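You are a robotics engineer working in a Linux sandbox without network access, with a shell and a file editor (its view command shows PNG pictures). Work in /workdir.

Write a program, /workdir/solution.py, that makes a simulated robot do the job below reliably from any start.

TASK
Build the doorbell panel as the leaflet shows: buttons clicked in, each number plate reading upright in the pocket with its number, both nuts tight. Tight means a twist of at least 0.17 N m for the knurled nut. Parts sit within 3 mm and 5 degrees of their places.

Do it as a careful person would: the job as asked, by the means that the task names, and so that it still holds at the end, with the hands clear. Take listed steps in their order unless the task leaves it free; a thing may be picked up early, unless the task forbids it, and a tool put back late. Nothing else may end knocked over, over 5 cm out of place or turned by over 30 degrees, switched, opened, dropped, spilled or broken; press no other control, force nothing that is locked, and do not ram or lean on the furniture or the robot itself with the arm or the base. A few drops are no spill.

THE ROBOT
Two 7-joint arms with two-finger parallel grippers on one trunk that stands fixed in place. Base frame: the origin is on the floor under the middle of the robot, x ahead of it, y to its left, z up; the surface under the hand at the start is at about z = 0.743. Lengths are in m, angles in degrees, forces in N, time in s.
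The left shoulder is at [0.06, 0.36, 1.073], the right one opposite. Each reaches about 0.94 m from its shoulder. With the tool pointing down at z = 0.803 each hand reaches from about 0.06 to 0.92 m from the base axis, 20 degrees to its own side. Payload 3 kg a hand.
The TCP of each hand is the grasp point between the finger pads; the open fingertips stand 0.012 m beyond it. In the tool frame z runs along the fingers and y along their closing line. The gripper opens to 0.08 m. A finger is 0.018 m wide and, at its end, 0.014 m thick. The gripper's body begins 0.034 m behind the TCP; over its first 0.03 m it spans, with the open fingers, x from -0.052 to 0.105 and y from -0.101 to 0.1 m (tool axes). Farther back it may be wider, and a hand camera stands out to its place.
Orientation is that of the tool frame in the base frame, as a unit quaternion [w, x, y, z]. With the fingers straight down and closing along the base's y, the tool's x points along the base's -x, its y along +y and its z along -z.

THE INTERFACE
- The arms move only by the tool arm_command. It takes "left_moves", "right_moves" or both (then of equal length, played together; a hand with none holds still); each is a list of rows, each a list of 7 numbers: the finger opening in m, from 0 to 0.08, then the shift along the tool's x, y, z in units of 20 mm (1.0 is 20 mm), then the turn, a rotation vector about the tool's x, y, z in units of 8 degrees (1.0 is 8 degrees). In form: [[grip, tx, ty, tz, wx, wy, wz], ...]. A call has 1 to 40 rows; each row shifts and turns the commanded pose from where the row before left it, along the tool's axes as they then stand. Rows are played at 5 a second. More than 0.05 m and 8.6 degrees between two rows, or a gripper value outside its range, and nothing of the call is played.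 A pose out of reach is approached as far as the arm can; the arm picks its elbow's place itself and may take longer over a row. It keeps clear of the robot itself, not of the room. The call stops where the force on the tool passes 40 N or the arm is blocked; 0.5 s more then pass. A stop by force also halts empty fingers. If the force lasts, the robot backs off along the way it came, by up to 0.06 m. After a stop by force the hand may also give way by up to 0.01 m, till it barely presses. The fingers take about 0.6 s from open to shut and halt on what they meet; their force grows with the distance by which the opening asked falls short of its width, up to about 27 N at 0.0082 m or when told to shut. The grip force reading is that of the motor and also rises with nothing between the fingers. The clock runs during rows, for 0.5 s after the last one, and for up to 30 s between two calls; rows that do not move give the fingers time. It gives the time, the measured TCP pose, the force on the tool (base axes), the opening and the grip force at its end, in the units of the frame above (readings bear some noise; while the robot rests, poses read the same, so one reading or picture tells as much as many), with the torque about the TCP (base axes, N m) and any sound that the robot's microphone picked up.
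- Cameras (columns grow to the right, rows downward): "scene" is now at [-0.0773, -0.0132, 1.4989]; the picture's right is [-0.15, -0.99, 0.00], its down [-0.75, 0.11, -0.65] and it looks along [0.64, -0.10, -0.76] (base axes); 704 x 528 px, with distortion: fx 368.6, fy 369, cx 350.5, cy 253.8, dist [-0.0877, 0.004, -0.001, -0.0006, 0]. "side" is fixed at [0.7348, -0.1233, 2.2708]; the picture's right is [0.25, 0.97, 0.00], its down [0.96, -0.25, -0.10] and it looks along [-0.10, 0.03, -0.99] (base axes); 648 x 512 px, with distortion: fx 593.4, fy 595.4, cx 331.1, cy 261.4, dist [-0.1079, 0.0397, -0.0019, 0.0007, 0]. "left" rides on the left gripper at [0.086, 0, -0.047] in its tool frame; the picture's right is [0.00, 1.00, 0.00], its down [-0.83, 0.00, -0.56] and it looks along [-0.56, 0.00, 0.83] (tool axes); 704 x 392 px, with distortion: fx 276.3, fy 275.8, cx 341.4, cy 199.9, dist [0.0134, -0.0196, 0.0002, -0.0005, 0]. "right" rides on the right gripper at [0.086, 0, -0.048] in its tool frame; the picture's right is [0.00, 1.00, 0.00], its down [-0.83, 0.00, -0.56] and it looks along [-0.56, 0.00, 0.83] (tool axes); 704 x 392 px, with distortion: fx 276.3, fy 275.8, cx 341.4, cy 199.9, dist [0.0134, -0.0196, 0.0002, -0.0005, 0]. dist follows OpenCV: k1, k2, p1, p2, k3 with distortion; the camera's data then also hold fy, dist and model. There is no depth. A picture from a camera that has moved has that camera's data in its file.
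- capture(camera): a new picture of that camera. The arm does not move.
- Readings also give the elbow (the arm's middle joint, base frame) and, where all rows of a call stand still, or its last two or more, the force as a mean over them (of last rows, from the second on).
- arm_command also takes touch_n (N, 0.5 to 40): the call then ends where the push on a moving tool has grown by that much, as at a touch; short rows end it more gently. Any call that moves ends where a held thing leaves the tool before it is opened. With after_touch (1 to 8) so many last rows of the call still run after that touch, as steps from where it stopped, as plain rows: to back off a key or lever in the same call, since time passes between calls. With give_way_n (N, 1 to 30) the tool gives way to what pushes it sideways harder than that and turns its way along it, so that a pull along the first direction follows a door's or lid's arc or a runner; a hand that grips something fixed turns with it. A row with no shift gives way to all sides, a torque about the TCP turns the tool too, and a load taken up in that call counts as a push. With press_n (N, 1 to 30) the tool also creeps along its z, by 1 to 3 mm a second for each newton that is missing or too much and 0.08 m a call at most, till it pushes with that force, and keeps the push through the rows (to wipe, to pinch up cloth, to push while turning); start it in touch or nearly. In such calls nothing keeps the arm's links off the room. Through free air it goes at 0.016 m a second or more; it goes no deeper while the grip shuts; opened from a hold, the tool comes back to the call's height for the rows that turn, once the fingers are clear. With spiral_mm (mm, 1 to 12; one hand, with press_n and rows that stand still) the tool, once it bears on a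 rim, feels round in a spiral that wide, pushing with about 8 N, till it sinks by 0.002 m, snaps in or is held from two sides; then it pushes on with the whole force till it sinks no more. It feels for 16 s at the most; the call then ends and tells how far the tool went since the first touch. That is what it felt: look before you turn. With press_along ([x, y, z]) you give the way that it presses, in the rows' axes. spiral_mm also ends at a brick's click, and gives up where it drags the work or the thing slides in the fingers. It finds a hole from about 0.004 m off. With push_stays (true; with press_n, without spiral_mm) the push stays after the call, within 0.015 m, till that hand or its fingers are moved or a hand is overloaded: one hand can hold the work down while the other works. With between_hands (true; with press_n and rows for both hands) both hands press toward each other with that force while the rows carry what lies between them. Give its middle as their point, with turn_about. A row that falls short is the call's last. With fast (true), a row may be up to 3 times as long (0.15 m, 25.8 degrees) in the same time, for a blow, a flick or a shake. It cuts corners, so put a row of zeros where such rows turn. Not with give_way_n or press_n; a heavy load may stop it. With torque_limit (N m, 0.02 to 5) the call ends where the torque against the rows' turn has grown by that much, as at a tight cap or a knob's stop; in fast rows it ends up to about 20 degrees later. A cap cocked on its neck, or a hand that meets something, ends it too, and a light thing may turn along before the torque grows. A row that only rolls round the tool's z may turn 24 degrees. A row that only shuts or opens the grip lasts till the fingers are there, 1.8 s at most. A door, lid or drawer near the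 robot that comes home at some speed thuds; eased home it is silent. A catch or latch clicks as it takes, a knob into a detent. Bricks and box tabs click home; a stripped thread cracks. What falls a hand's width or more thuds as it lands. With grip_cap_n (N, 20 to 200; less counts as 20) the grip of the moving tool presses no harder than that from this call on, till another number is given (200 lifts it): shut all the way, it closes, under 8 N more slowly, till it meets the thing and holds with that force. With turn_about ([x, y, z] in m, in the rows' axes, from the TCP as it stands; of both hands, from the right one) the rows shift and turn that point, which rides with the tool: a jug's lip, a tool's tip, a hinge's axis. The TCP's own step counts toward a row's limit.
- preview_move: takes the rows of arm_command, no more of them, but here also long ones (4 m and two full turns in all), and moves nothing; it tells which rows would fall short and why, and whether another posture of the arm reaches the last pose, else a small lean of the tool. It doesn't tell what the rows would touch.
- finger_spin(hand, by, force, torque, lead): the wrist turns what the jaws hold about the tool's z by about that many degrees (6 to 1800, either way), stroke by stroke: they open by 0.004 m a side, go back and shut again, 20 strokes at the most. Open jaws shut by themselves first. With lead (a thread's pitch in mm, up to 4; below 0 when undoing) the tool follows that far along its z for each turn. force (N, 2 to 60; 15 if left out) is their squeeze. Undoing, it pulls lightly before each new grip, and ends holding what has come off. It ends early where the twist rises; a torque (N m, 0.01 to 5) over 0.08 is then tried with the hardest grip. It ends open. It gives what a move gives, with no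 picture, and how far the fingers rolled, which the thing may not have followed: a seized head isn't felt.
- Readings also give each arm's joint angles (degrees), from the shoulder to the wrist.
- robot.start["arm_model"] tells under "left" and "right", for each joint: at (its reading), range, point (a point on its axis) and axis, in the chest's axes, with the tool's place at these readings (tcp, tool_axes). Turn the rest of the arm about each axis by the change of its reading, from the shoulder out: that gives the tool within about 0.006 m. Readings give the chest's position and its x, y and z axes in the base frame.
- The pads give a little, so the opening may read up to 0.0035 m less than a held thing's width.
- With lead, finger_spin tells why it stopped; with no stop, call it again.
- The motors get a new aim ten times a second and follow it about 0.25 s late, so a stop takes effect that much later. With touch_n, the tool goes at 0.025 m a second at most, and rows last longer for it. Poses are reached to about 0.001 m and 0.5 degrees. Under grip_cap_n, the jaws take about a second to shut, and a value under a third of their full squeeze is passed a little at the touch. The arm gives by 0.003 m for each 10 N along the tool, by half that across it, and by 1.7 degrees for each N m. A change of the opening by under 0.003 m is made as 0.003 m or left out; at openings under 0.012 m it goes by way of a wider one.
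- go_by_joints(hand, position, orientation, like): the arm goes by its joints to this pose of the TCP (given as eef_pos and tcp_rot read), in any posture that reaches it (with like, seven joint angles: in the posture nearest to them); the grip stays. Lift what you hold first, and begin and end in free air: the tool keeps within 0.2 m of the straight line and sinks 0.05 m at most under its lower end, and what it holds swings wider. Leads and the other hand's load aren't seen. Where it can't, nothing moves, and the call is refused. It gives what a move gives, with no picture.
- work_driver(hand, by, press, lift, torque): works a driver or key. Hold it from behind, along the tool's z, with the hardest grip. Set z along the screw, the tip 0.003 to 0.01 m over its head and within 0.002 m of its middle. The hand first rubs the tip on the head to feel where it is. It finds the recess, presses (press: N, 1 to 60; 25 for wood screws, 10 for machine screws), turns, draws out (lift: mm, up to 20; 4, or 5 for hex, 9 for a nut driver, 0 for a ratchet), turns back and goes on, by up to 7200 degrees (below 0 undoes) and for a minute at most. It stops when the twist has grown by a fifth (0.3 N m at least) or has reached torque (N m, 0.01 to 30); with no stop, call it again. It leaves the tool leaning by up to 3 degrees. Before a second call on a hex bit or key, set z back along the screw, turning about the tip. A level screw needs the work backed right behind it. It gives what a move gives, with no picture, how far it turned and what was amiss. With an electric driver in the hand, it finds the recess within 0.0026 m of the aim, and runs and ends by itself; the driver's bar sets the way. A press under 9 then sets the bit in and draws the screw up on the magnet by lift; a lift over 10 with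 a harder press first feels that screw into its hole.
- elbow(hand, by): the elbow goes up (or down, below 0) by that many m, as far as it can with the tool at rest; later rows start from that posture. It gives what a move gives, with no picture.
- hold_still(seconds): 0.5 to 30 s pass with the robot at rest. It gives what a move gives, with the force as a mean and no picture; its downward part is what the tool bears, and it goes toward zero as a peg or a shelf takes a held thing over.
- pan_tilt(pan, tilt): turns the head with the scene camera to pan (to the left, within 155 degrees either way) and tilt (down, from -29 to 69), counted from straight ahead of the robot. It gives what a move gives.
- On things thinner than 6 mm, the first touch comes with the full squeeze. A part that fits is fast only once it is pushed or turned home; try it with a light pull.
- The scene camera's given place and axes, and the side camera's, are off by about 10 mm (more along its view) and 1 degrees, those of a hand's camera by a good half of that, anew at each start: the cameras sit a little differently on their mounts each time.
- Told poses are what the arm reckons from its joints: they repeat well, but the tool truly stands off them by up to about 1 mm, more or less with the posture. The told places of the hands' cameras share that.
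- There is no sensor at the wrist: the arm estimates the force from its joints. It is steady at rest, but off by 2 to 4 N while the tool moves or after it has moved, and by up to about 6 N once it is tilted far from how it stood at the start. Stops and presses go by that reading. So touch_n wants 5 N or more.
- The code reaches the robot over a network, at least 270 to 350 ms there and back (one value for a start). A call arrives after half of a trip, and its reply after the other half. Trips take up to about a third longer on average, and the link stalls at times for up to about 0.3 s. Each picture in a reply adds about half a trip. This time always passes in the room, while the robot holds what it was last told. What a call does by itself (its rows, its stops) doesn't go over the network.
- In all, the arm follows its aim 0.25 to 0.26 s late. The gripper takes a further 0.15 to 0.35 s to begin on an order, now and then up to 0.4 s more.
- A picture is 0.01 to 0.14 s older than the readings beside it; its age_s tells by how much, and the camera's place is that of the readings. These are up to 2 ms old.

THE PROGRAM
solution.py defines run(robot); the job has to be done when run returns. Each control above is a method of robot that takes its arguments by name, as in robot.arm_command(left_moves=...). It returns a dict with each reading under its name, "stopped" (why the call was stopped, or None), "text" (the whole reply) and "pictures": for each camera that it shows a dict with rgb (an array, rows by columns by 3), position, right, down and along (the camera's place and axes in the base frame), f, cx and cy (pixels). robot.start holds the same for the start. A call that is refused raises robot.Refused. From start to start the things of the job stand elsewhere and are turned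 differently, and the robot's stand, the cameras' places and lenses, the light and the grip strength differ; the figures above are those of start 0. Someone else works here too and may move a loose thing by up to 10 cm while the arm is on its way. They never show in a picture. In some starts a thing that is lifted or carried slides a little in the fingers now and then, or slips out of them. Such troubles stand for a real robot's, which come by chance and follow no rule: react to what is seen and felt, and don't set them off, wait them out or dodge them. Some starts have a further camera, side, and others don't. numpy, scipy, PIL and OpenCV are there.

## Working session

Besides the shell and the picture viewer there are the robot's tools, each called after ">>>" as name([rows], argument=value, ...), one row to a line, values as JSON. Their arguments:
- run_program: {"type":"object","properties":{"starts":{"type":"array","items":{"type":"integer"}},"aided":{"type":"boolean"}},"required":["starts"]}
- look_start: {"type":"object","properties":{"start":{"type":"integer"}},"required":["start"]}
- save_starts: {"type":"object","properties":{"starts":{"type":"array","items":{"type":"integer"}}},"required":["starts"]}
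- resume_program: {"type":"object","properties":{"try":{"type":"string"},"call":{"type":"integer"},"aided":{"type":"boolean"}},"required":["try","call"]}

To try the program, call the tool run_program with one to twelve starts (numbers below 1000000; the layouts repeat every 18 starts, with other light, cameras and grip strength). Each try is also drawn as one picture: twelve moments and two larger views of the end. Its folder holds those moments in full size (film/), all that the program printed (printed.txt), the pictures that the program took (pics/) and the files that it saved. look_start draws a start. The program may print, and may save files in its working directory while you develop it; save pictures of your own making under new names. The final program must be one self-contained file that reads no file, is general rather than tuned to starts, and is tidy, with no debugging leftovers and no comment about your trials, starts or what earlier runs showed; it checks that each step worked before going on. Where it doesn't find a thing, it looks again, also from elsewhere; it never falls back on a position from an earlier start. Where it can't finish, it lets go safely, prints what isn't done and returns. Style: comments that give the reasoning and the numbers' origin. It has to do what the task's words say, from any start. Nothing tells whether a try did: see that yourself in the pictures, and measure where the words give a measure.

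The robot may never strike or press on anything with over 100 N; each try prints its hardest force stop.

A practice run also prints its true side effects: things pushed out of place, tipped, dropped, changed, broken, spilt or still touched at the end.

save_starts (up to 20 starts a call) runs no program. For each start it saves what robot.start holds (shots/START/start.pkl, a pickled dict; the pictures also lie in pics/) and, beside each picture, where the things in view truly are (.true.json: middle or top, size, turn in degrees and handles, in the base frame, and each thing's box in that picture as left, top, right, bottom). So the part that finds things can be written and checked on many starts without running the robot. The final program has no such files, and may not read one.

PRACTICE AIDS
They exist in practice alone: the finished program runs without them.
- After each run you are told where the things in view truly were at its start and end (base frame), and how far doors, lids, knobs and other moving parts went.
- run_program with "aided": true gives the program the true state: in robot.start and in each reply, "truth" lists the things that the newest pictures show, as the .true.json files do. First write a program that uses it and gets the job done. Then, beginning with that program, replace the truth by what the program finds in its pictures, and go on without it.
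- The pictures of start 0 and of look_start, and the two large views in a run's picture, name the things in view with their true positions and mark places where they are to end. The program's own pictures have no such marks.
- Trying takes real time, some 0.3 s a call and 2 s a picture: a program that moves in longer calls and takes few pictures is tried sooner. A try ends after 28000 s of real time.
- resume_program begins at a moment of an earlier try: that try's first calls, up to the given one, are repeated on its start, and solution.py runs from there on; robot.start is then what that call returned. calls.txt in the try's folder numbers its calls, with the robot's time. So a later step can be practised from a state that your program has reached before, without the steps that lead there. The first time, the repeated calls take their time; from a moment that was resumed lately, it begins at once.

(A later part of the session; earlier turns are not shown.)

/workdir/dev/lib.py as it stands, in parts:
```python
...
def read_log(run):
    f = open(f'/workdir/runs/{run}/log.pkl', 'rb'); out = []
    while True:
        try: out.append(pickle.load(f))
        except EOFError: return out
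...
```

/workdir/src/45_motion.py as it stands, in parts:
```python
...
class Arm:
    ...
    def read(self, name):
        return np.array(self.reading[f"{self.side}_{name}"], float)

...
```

```bash
cat /tmp/bash_jobs.1000/ba4d6b5a4ed9/stdout /tmp/bash_jobs.1000/ba4d6b5a4ed9/stderr
```

```text
2470 lines
2000 [0 0] yaw 0 cpu 41   arms 2, setup events 0
2001 [1 0] yaw 0 cpu 13   arms 2, setup events 0
2002 [2 0] yaw 0 cpu 26   arms 2, setup events 0
2003 [3 0] yaw 0 cpu 69   arms 2, setup events 0
2004 [4 0] yaw 0 cpu 16   arms 2, setup events 0
2005 [5 0] yaw 0 cpu 21   arms 2, setup events 0
2006 [6 0] yaw 0 cpu 37   arms 2, setup events 0
2007 [7 0] yaw 0 cpu 16   arms 2, setup events 0
2008 [8 0] yaw 0 cpu 39   arms 2, setup events 0
2009 [9 0] yaw 0 cpu 67   arms 2, setup events 0
2010 [10  0] yaw 0 cpu 27   arms 2, setup events 0
2011 [11  0] yaw 0 cpu 21   arms 2, setup events 0
2012 [12  0] yaw 0 cpu 30   arms 2, setup events 0
2013 [13  0] yaw 0 cpu 43   arms 2, setup events 0
2014 [14  0] yaw 0 cpu 37   arms 2, setup events 0
2015 [15  0] yaw 0 cpu 63   arms 2, setup events 0
2016 [16  0] yaw 0 cpu 55   arms 2, setup events 0
2017 [17  0] yaw 0 cpu 20   arms 2, setup events 0
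2018 [23  0] yaw 0 cpu 9   arms 2, setup events 0
2019 [31  0] yaw 0 cpu 31   arms 2, setup events 0
2020 [40  0] yaw 0 cpu 36   arms 2, setup events 0
3100 [8 0] yaw 0 cpu 34   arms 2, setup events 0
3101 [9 0] yaw 0 cpu 48   arms 2, setup events 0
3102 [10  0] yaw 0 cpu 17   arms 2, setup events 0
3103 [11  0] yaw 0 cpu 28   arms 2, setup events 0
3104 [12  0] yaw 0 cpu 31   arms 2, setup events 0
3105 [13  0] yaw 0 cpu 44   arms 2, setup events 0
3106 [14  0] yaw 0 cpu 36   arms 2, setup events 0
3107 [15  0] yaw 0 cpu 52   arms 2, setup events 0
3108 [16  0] yaw 0 cpu 39   arms 2, setup events 0
3109 [17  0] yaw 0 cpu 42   arms 2, setup events 0
3110 [23  0] yaw 0 cpu 46  worst 0.002 right sphere 33 at [0.55 0.08 0.12] t754 arms 2, setup events 0
3111 [31  0] yaw 0 cpu 41   arms 2, setup events 0
3112 [40  0] yaw 0 cpu 46   arms 2, setup events 0
3113 [0 0] yaw 0 cpu 41 ARMS 0.021  arms 2, setup events 0
3114 [1 0] yaw 0 cpu 37   arms 2, setup events 0
3115 [2 0] yaw 0 cpu 18   arms 2, setup events 0
Trying again: there is no way to grasp the button.
Trying again: there is no way to grasp the button.
Trying again: there is no way to grasp the button.
Trying again: there is no way to grasp the button.
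Trying again: there is no way to grasp the button.
Trying again: there is no way to grasp the button.
Trying again: there is no way to grasp the button.
Trying again: there is no way to grasp the button.
Trying again: there is no way to grasp the button.
Trying again: there is no way to grasp the button.
Trying again: there is no way to grasp the button.
Trying again: there is no way to grasp the button.
Trying again: there is no way to grasp the button.
Trying again: there is no way to grasp the button.
3116 [3 0] yaw 0 cpu 181   arms 2, setup events 0; button: 2 troubles; 
    FAILED there is no way to grasp the button: [-309.  199.  -30.] tilt 0 yaw 130 carries 0
3117 [4 0] yaw 0 cpu 29   arms 2, setup events 0
```

>>> run_program(starts=[511,512,513,514,515,516,517,528,543,549,556,571], aided=true)

```text
start 511: the program ran to its end; ended at 1405 s after 565 calls; force stops 1, the hardest at 40 N; side effects: none; picture: runs/042_start511/film.png
truly, at the start (base frame, m): round speaker middle [0.468, -0.359, 0.75], turned 72.0 degrees; number plate middle [0.642, -0.36, 0.75], turned -102.0 degrees; number plate middle [0.591, -0.307, 0.75], turned 126.0 degrees; number plate middle [0.538, -0.282, 0.75], turned 103.0 degrees; number plate middle [0.696, -0.25, 0.75], turned 82.0 degrees; number plate middle [0.69, -0.364, 0.75], turned 90.0 degrees; number plate middle [0.708, -0.437, 0.75], turned 145.0 degrees; number plate middle [0.523, -0.471, 0.741], turned 69.0 degrees; number plate middle [0.444, -0.45, 0.746], turned 46.0 degrees; face plate middle [0.551, 0.283, 0.754], turned -93.0 degrees; bell button middle [0.767, 0.356, 0.752], turned -18.0 degrees; bell button middle [0.665, 0.329, 0.752], turned 46.0 degrees; bell button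 middle [0.698, 0.222, 0.752], turned -123.0 degrees; bell button middle [0.748, 0.23, 0.752], turned -134.0 degrees; bell button middle [0.74, 0.411, 0.752], turned -95.0 degrees; bell button middle [0.679, 0.365, 0.752], turned 0.0 degrees
truly, at the end (base frame, m): round speaker middle [0.68, 0.057, 0.774], turned 92.0 degrees; number plate middle [0.694, -0.025, 0.774], turned -93.0 degrees; number plate middle [0.659, -0.022, 0.774], turned -93.0 degrees; number plate middle [0.623, -0.02, 0.774], turned -93.0 degrees; number plate middle [0.587, -0.018, 0.774], turned -92.0 degrees; number plate middle [0.69, -0.117, 0.774], turned -93.0 degrees; number plate middle [0.654, -0.115, 0.774], turned -93.0 degrees; number plate middle [0.618, -0.113, 0.774], turned -93.0 degrees; number plate middle [0.581, -0.112, 0.774], turned -93.0 degrees; face plate middle [0.641, -0.03, 0.784], turned -93.0 degrees; bell button middle [0.62, -0.076, 0.776], turned -56.0 degrees; bell button middle [0.588, 0.019, 0.776], turned -15.0 degrees; bell button middle [0.66, 0.016, 0.776], turned -67.0 degrees; bell button middle [0.624, 0.017, 0.776], turned -156.0 degrees; bell button middle [0.584, -0.074, 0.776], turned -133.0 degrees; bell button middle [0.655, -0.077, 0.776], turned -27.0 degrees
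Trying again: the button slipped out of the fingers.
real 2732 cpu 65 sim 1404 calls 565

start 512: the program ran to its end; ended at 1755 s after 707 calls; force stops 0; side effects: none; picture: runs/042_start512/film.png
truly, at the start (base frame, m): round speaker middle [0.554, -0.151, 0.757], turned -3.0 degrees; number plate middle [0.492, -0.339, 0.757], turned -118.0 degrees; number plate middle [0.562, -0.222, 0.757], turned 146.0 degrees; number plate middle [0.75, -0.247, 0.757], turned 7.0 degrees; number plate middle [0.712, -0.352, 0.754], turned -128.0 degrees; number plate middle [0.762, -0.184, 0.757], turned 71.0 degrees; number plate middle [0.682, -0.169, 0.757], turned -74.0 degrees; number plate middle [0.629, -0.409, 0.748], turned 131.0 degrees; number plate middle [0.776, -0.331, 0.757], turned 72.0 degrees; face plate middle [0.545, 0.375, 0.761], turned -89.0 degrees; bell button middle [0.789, 0.412, 0.748], turned -88.0 degrees; bell button middle [0.695, 0.392, 0.759], turned 92.0 degrees; bell button middle [0.707, 0.326, 0.759], turned -16.0 degrees; bell button middle [0.673, 0.574, 0.75], turned 23.0 degrees; bell button middle [0.727, 0.474, 0.759], turned -24.0 degrees; bell button middle [0.693, 0.467, 0.759], turned -66.0 degrees
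truly, at the end (base frame, m): round speaker middle [0.689, 0.158, 0.781], turned -24.0 degrees; number plate middle [0.709, 0.077, 0.781], turned -89.0 degrees; number plate middle [0.673, 0.077, 0.781], turned -89.0 degrees; number plate middle [0.637, 0.077, 0.781], turned -89.0 degrees; number plate middle [0.601, 0.076, 0.781], turned -89.0 degrees; number plate middle [0.71, -0.016, 0.781], turned -89.0 degrees; number plate middle [0.674, -0.016, 0.781], turned -89.0 degrees; number plate middle [0.638, -0.016, 0.781], turned -89.0 degrees; number plate middle [0.602, -0.017, 0.781], turned -89.0 degrees; face plate middle [0.655, 0.07, 0.791], turned -89.0 degrees; bell button middle [0.673, 0.022, 0.783], turned -166.0 degrees; bell button middle [0.636, 0.114, 0.783], turned 53.0 degrees; bell button middle [0.708, 0.115, 0.783], turned -50.0 degrees; bell button middle [0.601, 0.021, 0.783], turned -80.0 degrees; bell button middle [0.637, 0.021, 0.783], turned -58.0 degrees; bell button middle [0.709, 0.022, 0.783], turned -111.0 degrees
real 3207 cpu 106 sim 1754 calls 707

start 513: the program ran to its end; ended at 2022 s after 824 calls; force stops 0; side effects: none; picture: runs/042_start513/film.png
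truly, at the start (base frame, m): round speaker middle [0.776, -0.231, 0.748], turned 58.0 degrees; number plate middle [0.774, -0.061, 0.748], turned 100.0 degrees; number plate middle [0.817, -0.018, 0.748], turned -84.0 degrees; number plate middle [0.616, -0.122, 0.748], turned -110.0 degrees; number plate middle [0.667, -0.065, 0.748], turned -78.0 degrees; number plate middle [0.685, -0.172, 0.748], turned 152.0 degrees; number plate middle [0.872, -0.073, 0.748], turned -80.0 degrees; number plate middle [0.678, -0.296, 0.739], turned -36.0 degrees; number plate middle [0.867, -0.003, 0.748], turned 115.0 degrees; face plate middle [0.594, 0.467, 0.752], turned -84.0 degrees; bell button middle [0.728, 0.53, 0.749], turned 85.0 degrees; bell button middle [0.713, 0.613, 0.749], turned 67.0 degrees; bell button middle [0.705, 0.458, 0.749], turned -51.0 degrees; bell button middle [0.718, 0.396, 0.749], turned -81.0 degrees; bell button middle [0.812, 0.544, 0.749], turned 154.0 degrees; bell button middle [0.693, 0.522, 0.749], turned -174.0 degrees
truly, at the end (base frame, m): round speaker middle [0.759, 0.264, 0.772], turned 105.0 degrees; number plate middle [0.786, 0.186, 0.772], turned -84.0 degrees; number plate middle [0.75, 0.182, 0.772], turned -84.0 degrees; number plate middle [0.714, 0.178, 0.772], turned -84.0 degrees; number plate middle [0.678, 0.174, 0.772], turned -83.0 degrees; number plate middle [0.796, 0.094, 0.772], turned -84.0 degrees; number plate middle [0.76, 0.09, 0.772], turned -84.0 degrees; number plate middle [0.724, 0.086, 0.772], turned -84.0 degrees; number plate middle [0.688, 0.082, 0.772], turned -84.0 degrees; face plate middle [0.733, 0.171, 0.782], turned -84.0 degrees; bell button middle [0.791, 0.132, 0.773], turned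 53.0 degrees; bell button middle [0.72, 0.124, 0.773], turned 15.0 degrees; bell button middle [0.745, 0.22, 0.773], turned -10.0 degrees; bell button middle [0.781, 0.224, 0.773], turned -128.0 degrees; bell button middle [0.755, 0.128, 0.773], turned 115.0 degrees; bell button middle [0.674, 0.212, 0.773], turned 168.0 degrees
real 3547 cpu 146 sim 2022 calls 824

start 514: the program ran to its end; ended at 1614 s after 653 calls; force stops 0; side effects: none; picture: runs/042_start514/film.png
truly, at the start (base frame, m): round speaker middle [0.586, -0.277, 0.759], turned -157.0 degrees; number plate middle [0.784, -0.362, 0.759], turned 14.0 degrees; number plate middle [0.66, -0.217, 0.759], turned -80.0 degrees; number plate middle [0.732, -0.356, 0.759], turned 103.0 degrees; number plate middle [0.526, -0.33, 0.759], turned 9.0 degrees; number plate middle [0.534, -0.21, 0.759], turned -95.0 degrees; number plate middle [0.728, -0.219, 0.759], turned 22.0 degrees; number plate middle [0.613, -0.368, 0.759], turned 126.0 degrees; number plate middle [0.753, -0.444, 0.75], turned -53.0 degrees; face plate middle [0.528, 0.308, 0.763], turned -83.0 degrees; bell button middle [0.638, 0.452, 0.761], turned 179.0 degrees; bell button middle [0.639, 0.334, 0.761], turned 4.0 degrees; bell button middle [0.698, 0.492, 0.752], turned 150.0 degrees; bell button middle [0.783, 0.29, 0.75], turned -86.0 degrees; bell button middle [0.704, 0.357, 0.761], turned -104.0 degrees; bell button middle [0.729, 0.457, 0.761], turned -67.0 degrees
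truly, at the end (base frame, m): round speaker middle [0.693, 0.107, 0.783], turned -157.0 degrees; number plate middle [0.721, 0.029, 0.783], turned -83.0 degrees; number plate middle [0.685, 0.026, 0.783], turned -83.0 degrees; number plate middle [0.649, 0.021, 0.783], turned -83.0 degrees; number plate middle [0.613, 0.017, 0.783], turned -83.0 degrees; number plate middle [0.732, -0.063, 0.783], turned -83.0 degrees; number plate middle [0.696, -0.067, 0.783], turned -83.0 degrees; number plate middle [0.66, -0.072, 0.783], turned -83.0 degrees; number plate middle [0.624, -0.076, 0.783], turned -83.0 degrees; face plate middle [0.669, 0.014, 0.793], turned -83.0 degrees; bell button middle [0.691, -0.029, 0.785], turned 136.0 degrees; bell button middle [0.68, 0.063, 0.785], turned 57.0 degrees; bell button middle [0.619, -0.038, 0.785], turned 174.0 degrees; bell button middle [0.609, 0.055, 0.785], turned -116.0 degrees; bell button middle [0.727, -0.025, 0.785], turned -130.0 degrees; bell button middle [0.655, -0.034, 0.785], turned -114.0 degrees
Trying again: the speaker isn't seen where it was.
real 3037 cpu 60 sim 1614 calls 653

start 515: the program ran to its end; ended at 1628 s after 652 calls; force stops 0; side effects: none; picture: runs/042_start515/film.png
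truly, at the start (base frame, m): round speaker middle [0.417, -0.288, 0.752], turned -87.0 degrees; number plate middle [0.475, -0.521, 0.743], turned -95.0 degrees; number plate middle [0.525, -0.288, 0.752], turned -93.0 degrees; number plate middle [0.655, -0.391, 0.752], turned -29.0 degrees; number plate middle [0.446, -0.437, 0.752], turned 125.0 degrees; number plate middle [0.414, -0.524, 0.743], turned 45.0 degrees; number plate middle [0.607, -0.308, 0.752], turned 124.0 degrees; number plate middle [0.579, -0.395, 0.752], turned -85.0 degrees; number plate middle [0.586, -0.472, 0.752], turned -163.0 degrees; face plate middle [0.511, 0.254, 0.756], turned -96.0 degrees; bell button middle [0.619, 0.276, 0.754], turned -127.0 degrees; bell button middle [0.657, 0.356, 0.754], turned 119.0 degrees; bell button middle [0.727, 0.157, 0.754], turned 151.0 degrees; bell button middle [0.675, 0.224, 0.754], turned 2.0 degrees; bell button middle [0.725, 0.36, 0.754], turned -74.0 degrees; bell button middle [0.669, 0.269, 0.754], turned 147.0 degrees
truly, at the end (base frame, m): round speaker middle [0.629, 0.021, 0.776], turned -55.0 degrees; number plate middle [0.638, -0.061, 0.776], turned -96.0 degrees; number plate middle [0.602, -0.057, 0.776], turned -96.0 degrees; number plate middle [0.566, -0.053, 0.776], turned -96.0 degrees; number plate middle [0.53, -0.05, 0.776], turned -96.0 degrees; number plate middle [0.628, -0.153, 0.776], turned -96.0 degrees; number plate middle [0.593, -0.149, 0.776], turned -96.0 degrees; number plate middle [0.557, -0.145, 0.776], turned -96.0 degrees; number plate middle [0.521, -0.142, 0.776], turned -96.0 degrees; face plate middle [0.584, -0.064, 0.786], turned -96.0 degrees; bell button middle [0.57, -0.015,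 0.778], turned -148.0 degrees; bell button middle [0.596, -0.112, 0.778], turned 65.0 degrees; bell button middle [0.642, -0.023, 0.778], turned 123.0 degrees; bell button middle [0.606, -0.019, 0.778], turned 46.0 degrees; bell button middle [0.56, -0.108, 0.778], turned -116.0 degrees; bell button middle [0.534, -0.012, 0.778], turned 112.0 degrees
Trying again: the fingers didn't close on the button.
Trying again: the button isn't seen where it was.
Trying again: the plate 4 slipped out of the fingers.
Trying again: the right arm finds no clear way.
Trying again: the nut slipped out of the fingers.
Trying again: the nut has been moved.
real 2987 cpu 73 sim 1627 calls 652

start 516: the program ran to its end; ended at 1411 s after 570 calls; force stops 0; side effects: none; picture: runs/042_start516/film.png
truly, at the start (base frame, m): round speaker middle [0.396, -0.16, 0.758], turned 60.0 degrees; number plate middle [0.552, -0.428, 0.749], turned -142.0 degrees; number plate middle [0.619, -0.363, 0.758], turned -76.0 degrees; number plate middle [0.68, -0.256, 0.758], turned 76.0 degrees; number plate middle [0.601, -0.269, 0.758], turned -148.0 degrees; number plate middle [0.557, -0.16, 0.758], turned -175.0 degrees; number plate middle [0.711, -0.172, 0.758], turned -120.0 degrees; number plate middle [0.444, -0.355, 0.758], turned -150.0 degrees; number plate middle [0.49, -0.239, 0.758], turned -165.0 degrees; face plate middle [0.499, 0.342, 0.762], turned -92.0 degrees; bell button middle [0.732, 0.477, 0.76], turned -113.0 degrees; bell button middle [0.655, 0.364, 0.76], turned -126.0 degrees; bell button middle [0.666, 0.315, 0.76], turned -61.0 degrees; bell button middle [0.711, 0.246, 0.76], turned 96.0 degrees; bell button middle [0.692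, 0.419, 0.76], turned -92.0 degrees; bell button middle [0.649, 0.414, 0.76], turned 163.0 degrees
truly, at the end (base frame, m): round speaker middle [0.634, 0.118, 0.782], turned 76.0 degrees; number plate middle [0.649, 0.038, 0.782], turned -92.0 degrees; number plate middle [0.613, 0.038, 0.782], turned -92.0 degrees; number plate middle [0.577, 0.04, 0.782], turned -92.0 degrees; number plate middle [0.541, 0.041, 0.782], turned -92.0 degrees; number plate middle [0.646, -0.055, 0.782], turned -92.0 degrees; number plate middle [0.611, -0.054, 0.782], turned -92.0 degrees; number plate middle [0.574, -0.053, 0.782], turned -92.0 degrees; number plate middle [0.538, -0.052, 0.782], turned -92.0 degrees; face plate middle [0.596, 0.031, 0.792], turned -92.0 degrees; bell button middle [0.575, -0.015, 0.784], turned -157.0 degrees; bell button middle [0.578, 0.078, 0.784], turned -151.0 degrees; bell button middle [0.614, 0.077, 0.784], turned -18.0 degrees; bell button middle [0.65, 0.076, 0.784], turned 52.0 degrees; bell button middle [0.611, -0.016, 0.784], turned -130.0 degrees; bell button middle [0.542, 0.079, 0.784], turned 120.0 degrees
real 2762 cpu 58 sim 1411 calls 570

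start 517: the program ran to its end; ended at 1763 s after 688 calls; force stops 1, the hardest at 40 N; side effects: none; picture: runs/042_start517/film.png
truly, at the start (base frame, m): round speaker middle [0.265, -0.582, 0.756], turned 74.0 degrees; number plate middle [0.248, -0.892, 0.75], turned 162.0 degrees; number plate middle [0.316, -0.687, 0.756], turned 144.0 degrees; number plate middle [0.422, -0.827, 0.756], turned 84.0 degrees; number plate middle [0.19, -0.657, 0.756], turned 64.0 degrees; number plate middle [0.355, -0.756, 0.756], turned 104.0 degrees; number plate middle [0.174, -0.809, 0.753], turned 7.0 degrees; number plate middle [0.254, -0.738, 0.756], turned 108.0 degrees; number plate middle [0.301, -0.927, 0.753], turned -97.0 degrees; face plate middle [0.645, -0.254, 0.76], turned -133.0 degrees; bell button middle [0.787, -0.273, 0.757], turned -64.0 degrees; bell button middle [0.837, -0.217, 0.746], turned -43.0 degrees; bell button middle [0.783, -0.429, 0.757], turned 154.0 degrees; bell button middle [0.734, -0.377, 0.757], turned 20.0 degrees; bell button middle [0.837, -0.382, 0.757], turned -171.0 degrees; bell button middle [0.787, -0.322, 0.757], turned 131.0 degrees
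truly, at the end (base frame, m): round speaker middle [0.597, -0.511, 0.78], turned 164.0 degrees; number plate middle [0.556, -0.581, 0.78], turned -133.0 degrees; number plate middle [0.529, -0.556, 0.78], turned -133.0 degrees; number plate middle [0.503, -0.531, 0.78], turned -133.0 degrees; number plate middle [0.477, -0.507, 0.78], turned -134.0 degrees; number plate middle [0.492, -0.648, 0.78], turned -133.0 degrees; number plate middle [0.466, -0.624, 0.78], turned -134.0 degrees; number plate middle [0.439, -0.599, 0.78], turned -133.0 degrees; number plate middle [0.413, -0.574, 0.78], turned -133.0 degrees; face plate middle [0.511, -0.55, 0.79], turned -134.0 degrees; bell button middle [0.492, -0.596, 0.781], turned -105.0 degrees; bell button middle [0.44, -0.547, 0.781], turned 40.0 degrees; bell button middle [0.503, -0.479, 0.781], turned 174.0 degrees; bell button middle [0.53, -0.504, 0.781], turned 9.0 degrees; bell button middle [0.466, -0.572, 0.781], turned -171.0 degrees; bell button middle [0.518, -0.621, 0.781], turned 100.0 degrees
Trying again: the nut has been moved.
real 3225 cpu 119 sim 1763 calls 688

start 528: the program ran to its end; ended at 1838 s after 758 calls; force stops 2, the hardest at 40 N; side effects: none; picture: runs/042_start528/film.png
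truly, at the start (base frame, m): round speaker middle [0.62, -0.293, 0.75], turned 92.0 degrees; number plate middle [0.53, -0.201, 0.75], turned -90.0 degrees; number plate middle [0.69, -0.253, 0.75], turned 83.0 degrees; number plate middle [0.737, -0.362, 0.75], turned -96.0 degrees; number plate middle [0.613, -0.223, 0.75], turned -79.0 degrees; number plate middle [0.815, -0.276, 0.75], turned 101.0 degrees; number plate middle [0.575, -0.474, 0.741], turned -2.0 degrees; number plate middle [0.544, -0.291, 0.75], turned -160.0 degrees; number plate middle [0.669, -0.386, 0.75], turned -114.0 degrees; face plate middle [0.555, 0.311, 0.754], turned -85.0 degrees; bell button middle [0.702, 0.387, 0.751], turned -22.0 degrees; bell button middle [0.661, 0.336, 0.751], turned -99.0 degrees; bell button middle [0.793, 0.414, 0.741], turned 95.0 degrees; bell button middle [0.688, 0.264, 0.751], turned -10.0 degrees; bell button middle [0.718, 0.445, 0.751], turned -86.0 degrees; bell button middle [0.742, 0.351, 0.751], turned -85.0 degrees
truly, at the end (base frame, m): round speaker middle [0.714, 0.103, 0.774], turned 92.0 degrees; number plate middle [0.739, 0.025, 0.774], turned -86.0 degrees; number plate middle [0.703, 0.022, 0.774], turned -85.0 degrees; number plate middle [0.667, 0.019, 0.774], turned -85.0 degrees; number plate middle [0.631, 0.016, 0.774], turned -86.0 degrees; number plate middle [0.746, -0.068, 0.774], turned -85.0 degrees; number plate middle [0.71, -0.07, 0.774], turned -86.0 degrees; number plate middle [0.675, -0.074, 0.774], turned -85.0 degrees; number plate middle [0.638, -0.076, 0.774], turned -85.0 degrees; face plate middle [0.685, 0.012, 0.784], turned -86.0 degrees; bell button middle [0.743, -0.03, 0.775], turned -55.0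 degrees; bell button middle [0.664, 0.057, 0.775], turned -123.0 degrees; bell button middle [0.671, -0.035, 0.775], turned 146.0 degrees; bell button middle [0.736, 0.063, 0.775], turned -50.0 degrees; bell button middle [0.707, -0.033, 0.775], turned -123.0 degrees; bell button middle [0.628, 0.055, 0.775], turned -130.0 degrees
Trying again: the button has been moved.
Trying again: the button isn't seen where it was.
Trying again: the button has been moved.
Trying again: the button has been moved.
Trying again: the button slipped out of the fingers.
Trying again: the button has been moved.
Trying again: the plate 2 slipped out of the fingers.
real 3354 cpu 94 sim 1838 calls 758

start 543: the program ran to its end; ended at 2162 s after 875 calls; force stops 0; side effects: none; picture: runs/042_start543/film.png
truly, at the start (base frame, m): round speaker middle [0.556, -0.555, 0.747], turned 11.0 degrees; number plate middle [0.736, -0.55, 0.749], turned 179.0 degrees; number plate middle [0.757, -0.326, 0.756], turned -67.0 degrees; number plate middle [0.518, -0.344, 0.756], turned 70.0 degrees; number plate middle [0.677, -0.446, 0.756], turned -132.0 degrees; number plate middle [0.615, -0.463, 0.756], turned 49.0 degrees; number plate middle [0.669, -0.524, 0.754], turned -56.0 degrees; number plate middle [0.589, -0.339, 0.756], turned -18.0 degrees; number plate middle [0.672, -0.385, 0.756], turned -152.0 degrees; face plate middle [0.627, 0.209, 0.76], turned -97.0 degrees; bell button middle [0.803, 0.229, 0.757], turned 165.0 degrees; bell button middle [0.739, 0.211, 0.757], turned -133.0 degrees; bell button middle [0.783, 0.416, 0.748], turned -114.0 degrees; bell button middle [0.806, 0.191, 0.757], turned 42.0 degrees; bell button middle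 [0.841, 0.193, 0.757], turned -88.0 degrees; bell button middle [0.766, 0.355, 0.747], turned 174.0 degrees
truly, at the end (base frame, m): round speaker middle [0.743, -0.026, 0.78], turned 54.0 degrees; number plate middle [0.751, -0.107, 0.78], turned -96.0 degrees; number plate middle [0.716, -0.103, 0.78], turned -97.0 degrees; number plate middle [0.68, -0.099, 0.78], turned -97.0 degrees; number plate middle [0.644, -0.094, 0.78], turned -96.0 degrees; number plate middle [0.741, -0.199, 0.78], turned -97.0 degrees; number plate middle [0.705, -0.195, 0.78], turned -97.0 degrees; number plate middle [0.669, -0.192, 0.78], turned -97.0 degrees; number plate middle [0.633, -0.187, 0.78], turned -96.0 degrees; face plate middle [0.697, -0.109, 0.79], turned -96.0 degrees; bell button middle [0.745, -0.162, 0.781], turned 120.0 degrees; bell button middle [0.72, -0.065, 0.781], turned -89.0 degrees; bell button middle [0.638, -0.149, 0.781], turned 127.0 degrees; bell button middle [0.684, -0.061, 0.781], turned 42.0 degrees; bell button middle [0.648, -0.057, 0.781], turned -108.0 degrees; bell button middle [0.673, -0.153, 0.781], turned -169.0 degrees
Trying again: the button has been moved.
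Trying again: the button isn't seen where it was.
real 3774 cpu 161 sim 2162 calls 875

start 549: the program ran to its end; ended at 1943 s after 788 calls; force stops 0; side effects: none; picture: runs/042_start549/film.png
truly, at the start (base frame, m): round speaker middle [0.776, -0.231, 0.757], turned 58.0 degrees; number plate middle [0.774, -0.061, 0.757], turned 100.0 degrees; number plate middle [0.817, -0.017, 0.757], turned -84.0 degrees; number plate middle [0.616, -0.121, 0.757], turned -110.0 degrees; number plate middle [0.667, -0.065, 0.757], turned -78.0 degrees; number plate middle [0.685, -0.171, 0.757], turned 152.0 degrees; number plate middle [0.872, -0.073, 0.757], turned -80.0 degrees; number plate middle [0.678, -0.296, 0.748], turned -36.0 degrees; number plate middle [0.867, -0.003, 0.757], turned 115.0 degrees; face plate middle [0.594, 0.468, 0.761], turned -84.0 degrees; bell button middle [0.727, 0.53, 0.758], turned 85.0 degrees; bell button middle [0.713, 0.613, 0.758], turned 67.0 degrees; bell button middle [0.705, 0.458, 0.758], turned -51.0 degrees; bell button middle [0.718, 0.396, 0.758], turned -81.0 degrees; bell button middle [0.811, 0.544, 0.758], turned 154.0 degrees; bell button middle [0.693, 0.522, 0.758], turned -174.0 degrees
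truly, at the end (base frame, m): round speaker middle [0.758, 0.264, 0.781], turned 139.0 degrees; number plate middle [0.784, 0.187, 0.781], turned -83.0 degrees; number plate middle [0.748, 0.183, 0.781], turned -84.0 degrees; number plate middle [0.713, 0.179, 0.781], turned -84.0 degrees; number plate middle [0.677, 0.175, 0.781], turned -84.0 degrees; number plate middle [0.794, 0.094, 0.781], turned -84.0 degrees; number plate middle [0.759, 0.09, 0.781], turned -84.0 degrees; number plate middle [0.722, 0.086, 0.781], turned -83.0 degrees; number plate middle [0.687, 0.082, 0.781], turned -84.0 degrees; face plate middle [0.731, 0.172, 0.791], turned -84.0 degrees; bell button middle [0.79, 0.132, 0.782], turned 51.0 degrees; bell button middle [0.719, 0.124, 0.782], turned 14.0 degrees; bell button middle [0.744, 0.221, 0.782], turned -4.0 degrees; bell button middle [0.78, 0.225, 0.782], turned -125.0 degrees; bell button middle [0.754, 0.128, 0.782], turned 117.0 degrees; bell button middle [0.673, 0.213, 0.782], turned 157.0 degrees
Trying again: the button has been moved.
Trying again: the button isn't seen where it was.
real 3429 cpu 131 sim 1943 calls 788

start 556: the program ran to its end; ended at 2112 s after 832 calls; force stops 2, the hardest at 92 N; side effects: none; picture: runs/042_start556/film.png
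truly, at the start (base frame, m): round speaker middle [0.531, -0.142, 0.761], turned -85.0 degrees; number plate middle [0.772, -0.308, 0.76], turned -99.0 degrees; number plate middle [0.647, -0.103, 0.761], turned 103.0 degrees; number plate middle [0.598, -0.298, 0.761], turned 24.0 degrees; number plate middle [0.601, -0.193, 0.761], turned 83.0 degrees; number plate middle [0.677, -0.178, 0.761], turned 125.0 degrees; number plate middle [0.73, -0.245, 0.761], turned 90.0 degrees; number plate middle [0.68, -0.316, 0.76], turned -129.0 degrees; number plate middle [0.8, -0.124, 0.761], turned -23.0 degrees; face plate middle [0.541, 0.398, 0.765], turned -85.0 degrees; bell button middle [0.648, 0.544, 0.763], turned 76.0 degrees; bell button middle [0.762, 0.487, 0.763], turned 39.0 degrees; bell button middle [0.717, 0.614, 0.754], turned 46.0 degrees; bell button middle [0.755, 0.58, 0.752], turned 2.0 degrees; bell button middle [0.707, 0.479, 0.763], turned 20.0 degrees; bell button middle [0.637, 0.472, 0.763], turned -101.0 degrees
truly, at the end (base frame, m): round speaker middle [0.7, 0.192, 0.785], turned -107.0 degrees; number plate middle [0.726, 0.114, 0.785], turned -85.0 degrees; number plate middle [0.689, 0.111, 0.785], turned -85.0 degrees; number plate middle [0.654, 0.107, 0.785], turned -85.0 degrees; number plate middle [0.618, 0.104, 0.785], turned -85.0 degrees; number plate middle [0.734, 0.021, 0.785], turned -85.0 degrees; number plate middle [0.698, 0.018, 0.785], turned -84.0 degrees; number plate middle [0.662, 0.015, 0.785], turned -85.0 degrees; number plate middle [0.626, 0.011, 0.785], turned -85.0 degrees; face plate middle [0.672, 0.101, 0.795], turned -85.0 degrees; bell button middle [0.73, 0.059, 0.787], turned 36.0 degrees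; bell button middle [0.614, 0.142, 0.787], turned 4.0 degrees; bell button middle [0.623, 0.049, 0.787], turned -46.0 degrees; bell button middle [0.659, 0.052, 0.787], turned -152.0 degrees; bell button middle [0.65, 0.145, 0.787], turned -18.0 degrees; bell button middle [0.722, 0.152, 0.787], turned -145.0 degrees
Trying again: the plate 7 slipped out of the fingers.
Trying again: the nut slipped out of the fingers.
Trying again: the nut slipped out of the fingers.
real 3848 cpu 173 sim 2112 calls 832

start 571: the program ran to its end; ended at 1597 s after 626 calls; force stops 1, the hardest at 40 N; side effects: none; picture: runs/042_start571/film.png
truly, at the start (base frame, m): round speaker middle [0.448, -0.179, 0.761], turned 119.0 degrees; number plate middle [0.655, -0.41, 0.756], turned -153.0 degrees; number plate middle [0.558, -0.217, 0.761], turned -171.0 degrees; number plate middle [0.732, -0.241, 0.761], turned 129.0 degrees; number plate middle [0.447, -0.285, 0.761], turned 109.0 degrees; number plate middle [0.634, -0.238, 0.761], turned 149.0 degrees; number plate middle [0.544, -0.404, 0.759], turned 52.0 degrees; number plate middle [0.55, -0.297, 0.761], turned 153.0 degrees; number plate middle [0.716, -0.398, 0.759], turned -52.0 degrees; face plate middle [0.484, 0.321, 0.765], turned -88.0 degrees; bell button middle [0.598, 0.408, 0.763], turned -19.0 degrees; bell button middle [0.593, 0.484, 0.752], turned 2.0 degrees; bell button middle [0.705, 0.296, 0.763], turned -161.0 degrees; bell button middle [0.634, 0.297, 0.763], turned 65.0 degrees; bell button middle [0.711, 0.367, 0.763], turned -126.0 degrees; bell button middle [0.632, 0.374, 0.763], turned 176.0 degrees
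truly, at the end (base frame, m): round speaker middle [0.633, 0.106, 0.785], turned 126.0 degrees; number plate middle [0.653, 0.027, 0.785], turned -88.0 degrees; number plate middle [0.618, 0.026, 0.785], turned -88.0 degrees; number plate middle [0.582, 0.024, 0.785], turned -88.0 degrees; number plate middle [0.546, 0.023, 0.785], turned -88.0 degrees; number plate middle [0.657, -0.066, 0.785], turned -88.0 degrees; number plate middle [0.621, -0.067, 0.785], turned -88.0 degrees; number plate middle [0.585, -0.069, 0.785], turned -89.0 degrees; number plate middle [0.549, -0.07, 0.785], turned -88.0 degrees; face plate middle [0.6, 0.016, 0.795], turned -88.0 degrees; bell button middle [0.62, -0.03, 0.787], turned -58.0 degrees; bell button middle [0.548, -0.032, 0.787], turned 121.0 degrees; bell button middle [0.545, 0.061, 0.787], turned -179.0 degrees; bell button middle [0.581, 0.062, 0.787], turned 39.0 degrees; bell button middle [0.584, -0.031, 0.787], turned -163.0 degrees; bell button middle [0.656, -0.028, 0.787], turned 144.0 degrees
real 2989 cpu 92 sim 1597 calls 626
```

```bash
cd /workdir && python3 dev/report.py 042 2>&1 | grep -o "042_start[0-9]*\|F[0-9]*@[0-9]*\|NOWAY[^@]*@[0-9]*" | tr '\n' ' '; echo; grep -n "passed\|passes" runs/042_start556/trace.txt | cut -c1-330
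```

```text
042_start511 F40@410 042_start512 042_start513 042_start514 042_start515 NOWAY here 0.023 there 0.004@398 NOWAY here 0.070 there 0.004@399 042_start516 042_start517 F40@510 042_start528 F40@578 F40@614 042_start543 042_start549 042_start556 F40@294 042_start571 F40@535 
345:[294 592s]     arm_command {'touch_n': 24, 'left_moves': 8} [0.6948, 0.0544, 0.808] F [-1.9, 2.2, 4.3] gap 0.0 21.8 q [20, 47, 7, 89, -8, 44, 5] | {'heard': 'snap', 'stopped in row 7 (left hand)': 'the force on the tool passed its limit at 40 N (the readings are from after the stop); the commanded pose is now the measured on
```

```bash
cd /workdir && cat > /tmp/d5.py <<'E'
exec(open('/workdir/dev/lib.py').read())
L=[e for e in read_log('042_start556') if not isinstance(e[2],str)]
last=None
for i,(n,k,o) in enumerate(L):
    s=o.get('stops so far')
    if s and s!=last:
        print(i,n,s); print(o['text'][-900:]); last=s
E
python3 /tmp/d5.py
```

```text
294 arm_command 1, the hardest at 40 N
76, 0.001]
left_force: [-1.9, 2.2, 4.3]
left_moment: [0.02, 0.18, -0.08]
left_finger_gap: 0.0
left_grasp_force: 21.8
left_joint angles: [19.6, 47.0, 7.3, 88.6, -7.9, 44.5, 5.1]
left_elbow: [0.3271, 0.254, 1.2289]
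right_eef_pos: [0.3942, -0.2999, 1.0248]
right_tcp_rot: [-0.004, -0.086, 0.996, 0.0]
right_force: [-1.1, -0.4, -2.2]
right_moment: [0.01, -0.1, 0.12]
right_finger_gap: 0.0288
right_grasp_force: 0.1
right_joint angles: [31.3, -36.7, -21.2, 158.3, -14.8, 57.7, 12.3]
right_elbow: [-0.0329, -0.451, 1.3721]
left joints allow a turn about the tool's z of: [240.0, -140.0]
chest position: [-0.0001, -0.0, 1.0731]
chest axes: [[1.0, 0.0, 0.0002], [0.0, 1.0, 0.0], [-0.0002, 0.0, 1.0]]
heard: snap
stops so far: 1, the hardest at 40 N
stopped in row 7 (left hand): the force on the tool passed its limit at 40 N (the readings are from after the stop); the commanded pose is now the measured one
790 finger_spin 2, the hardest at 92 N
77, 0.4753, 1.0227]
left_tcp_rot: [0.003, -0.174, 0.985, 0.001]
left_force: [2.7, 0.3, -0.3]
left_moment: [0.09, 0.54, -0.29]
left_finger_gap: 0.0799
left_grasp_force: 0.0
left_joint angles: [-31.2, -35.8, 11.5, 159.5, 8.1, 55.6, -6.3]
left_elbow: [-0.033, 0.2841, 1.3768]
right_eef_pos: [0.6849, -0.0256, 0.8052]
right_tcp_rot: [0.002, 0.473, 0.881, 0.003]
right_force: [-4.9, 0.4, 3.4]
right_moment: [-0.05, -0.11, -0.04]
right_finger_gap: 0.0374
right_grasp_force: 0.1
right_joint angles: [35.9, 48.1, -9.4, 87.3, 10.0, 45.1, 79.0]
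right_elbow: [0.302, -0.2009, 1.2228]
chest position: [0.0002, 0.0002, 1.0731]
chest axes: [[1.0, 0.0, -0.0002], [0.0, 1.0, -0.0001], [0.0002, 0.0001, 1.0]]
stops so far: 2, the hardest at 92 N
stopped: the force on the tool passed its limit at 92 N (the readings are from after the stop); the commanded pose is now the measured one
fingers rolled: 880.0
strokes: 6
```

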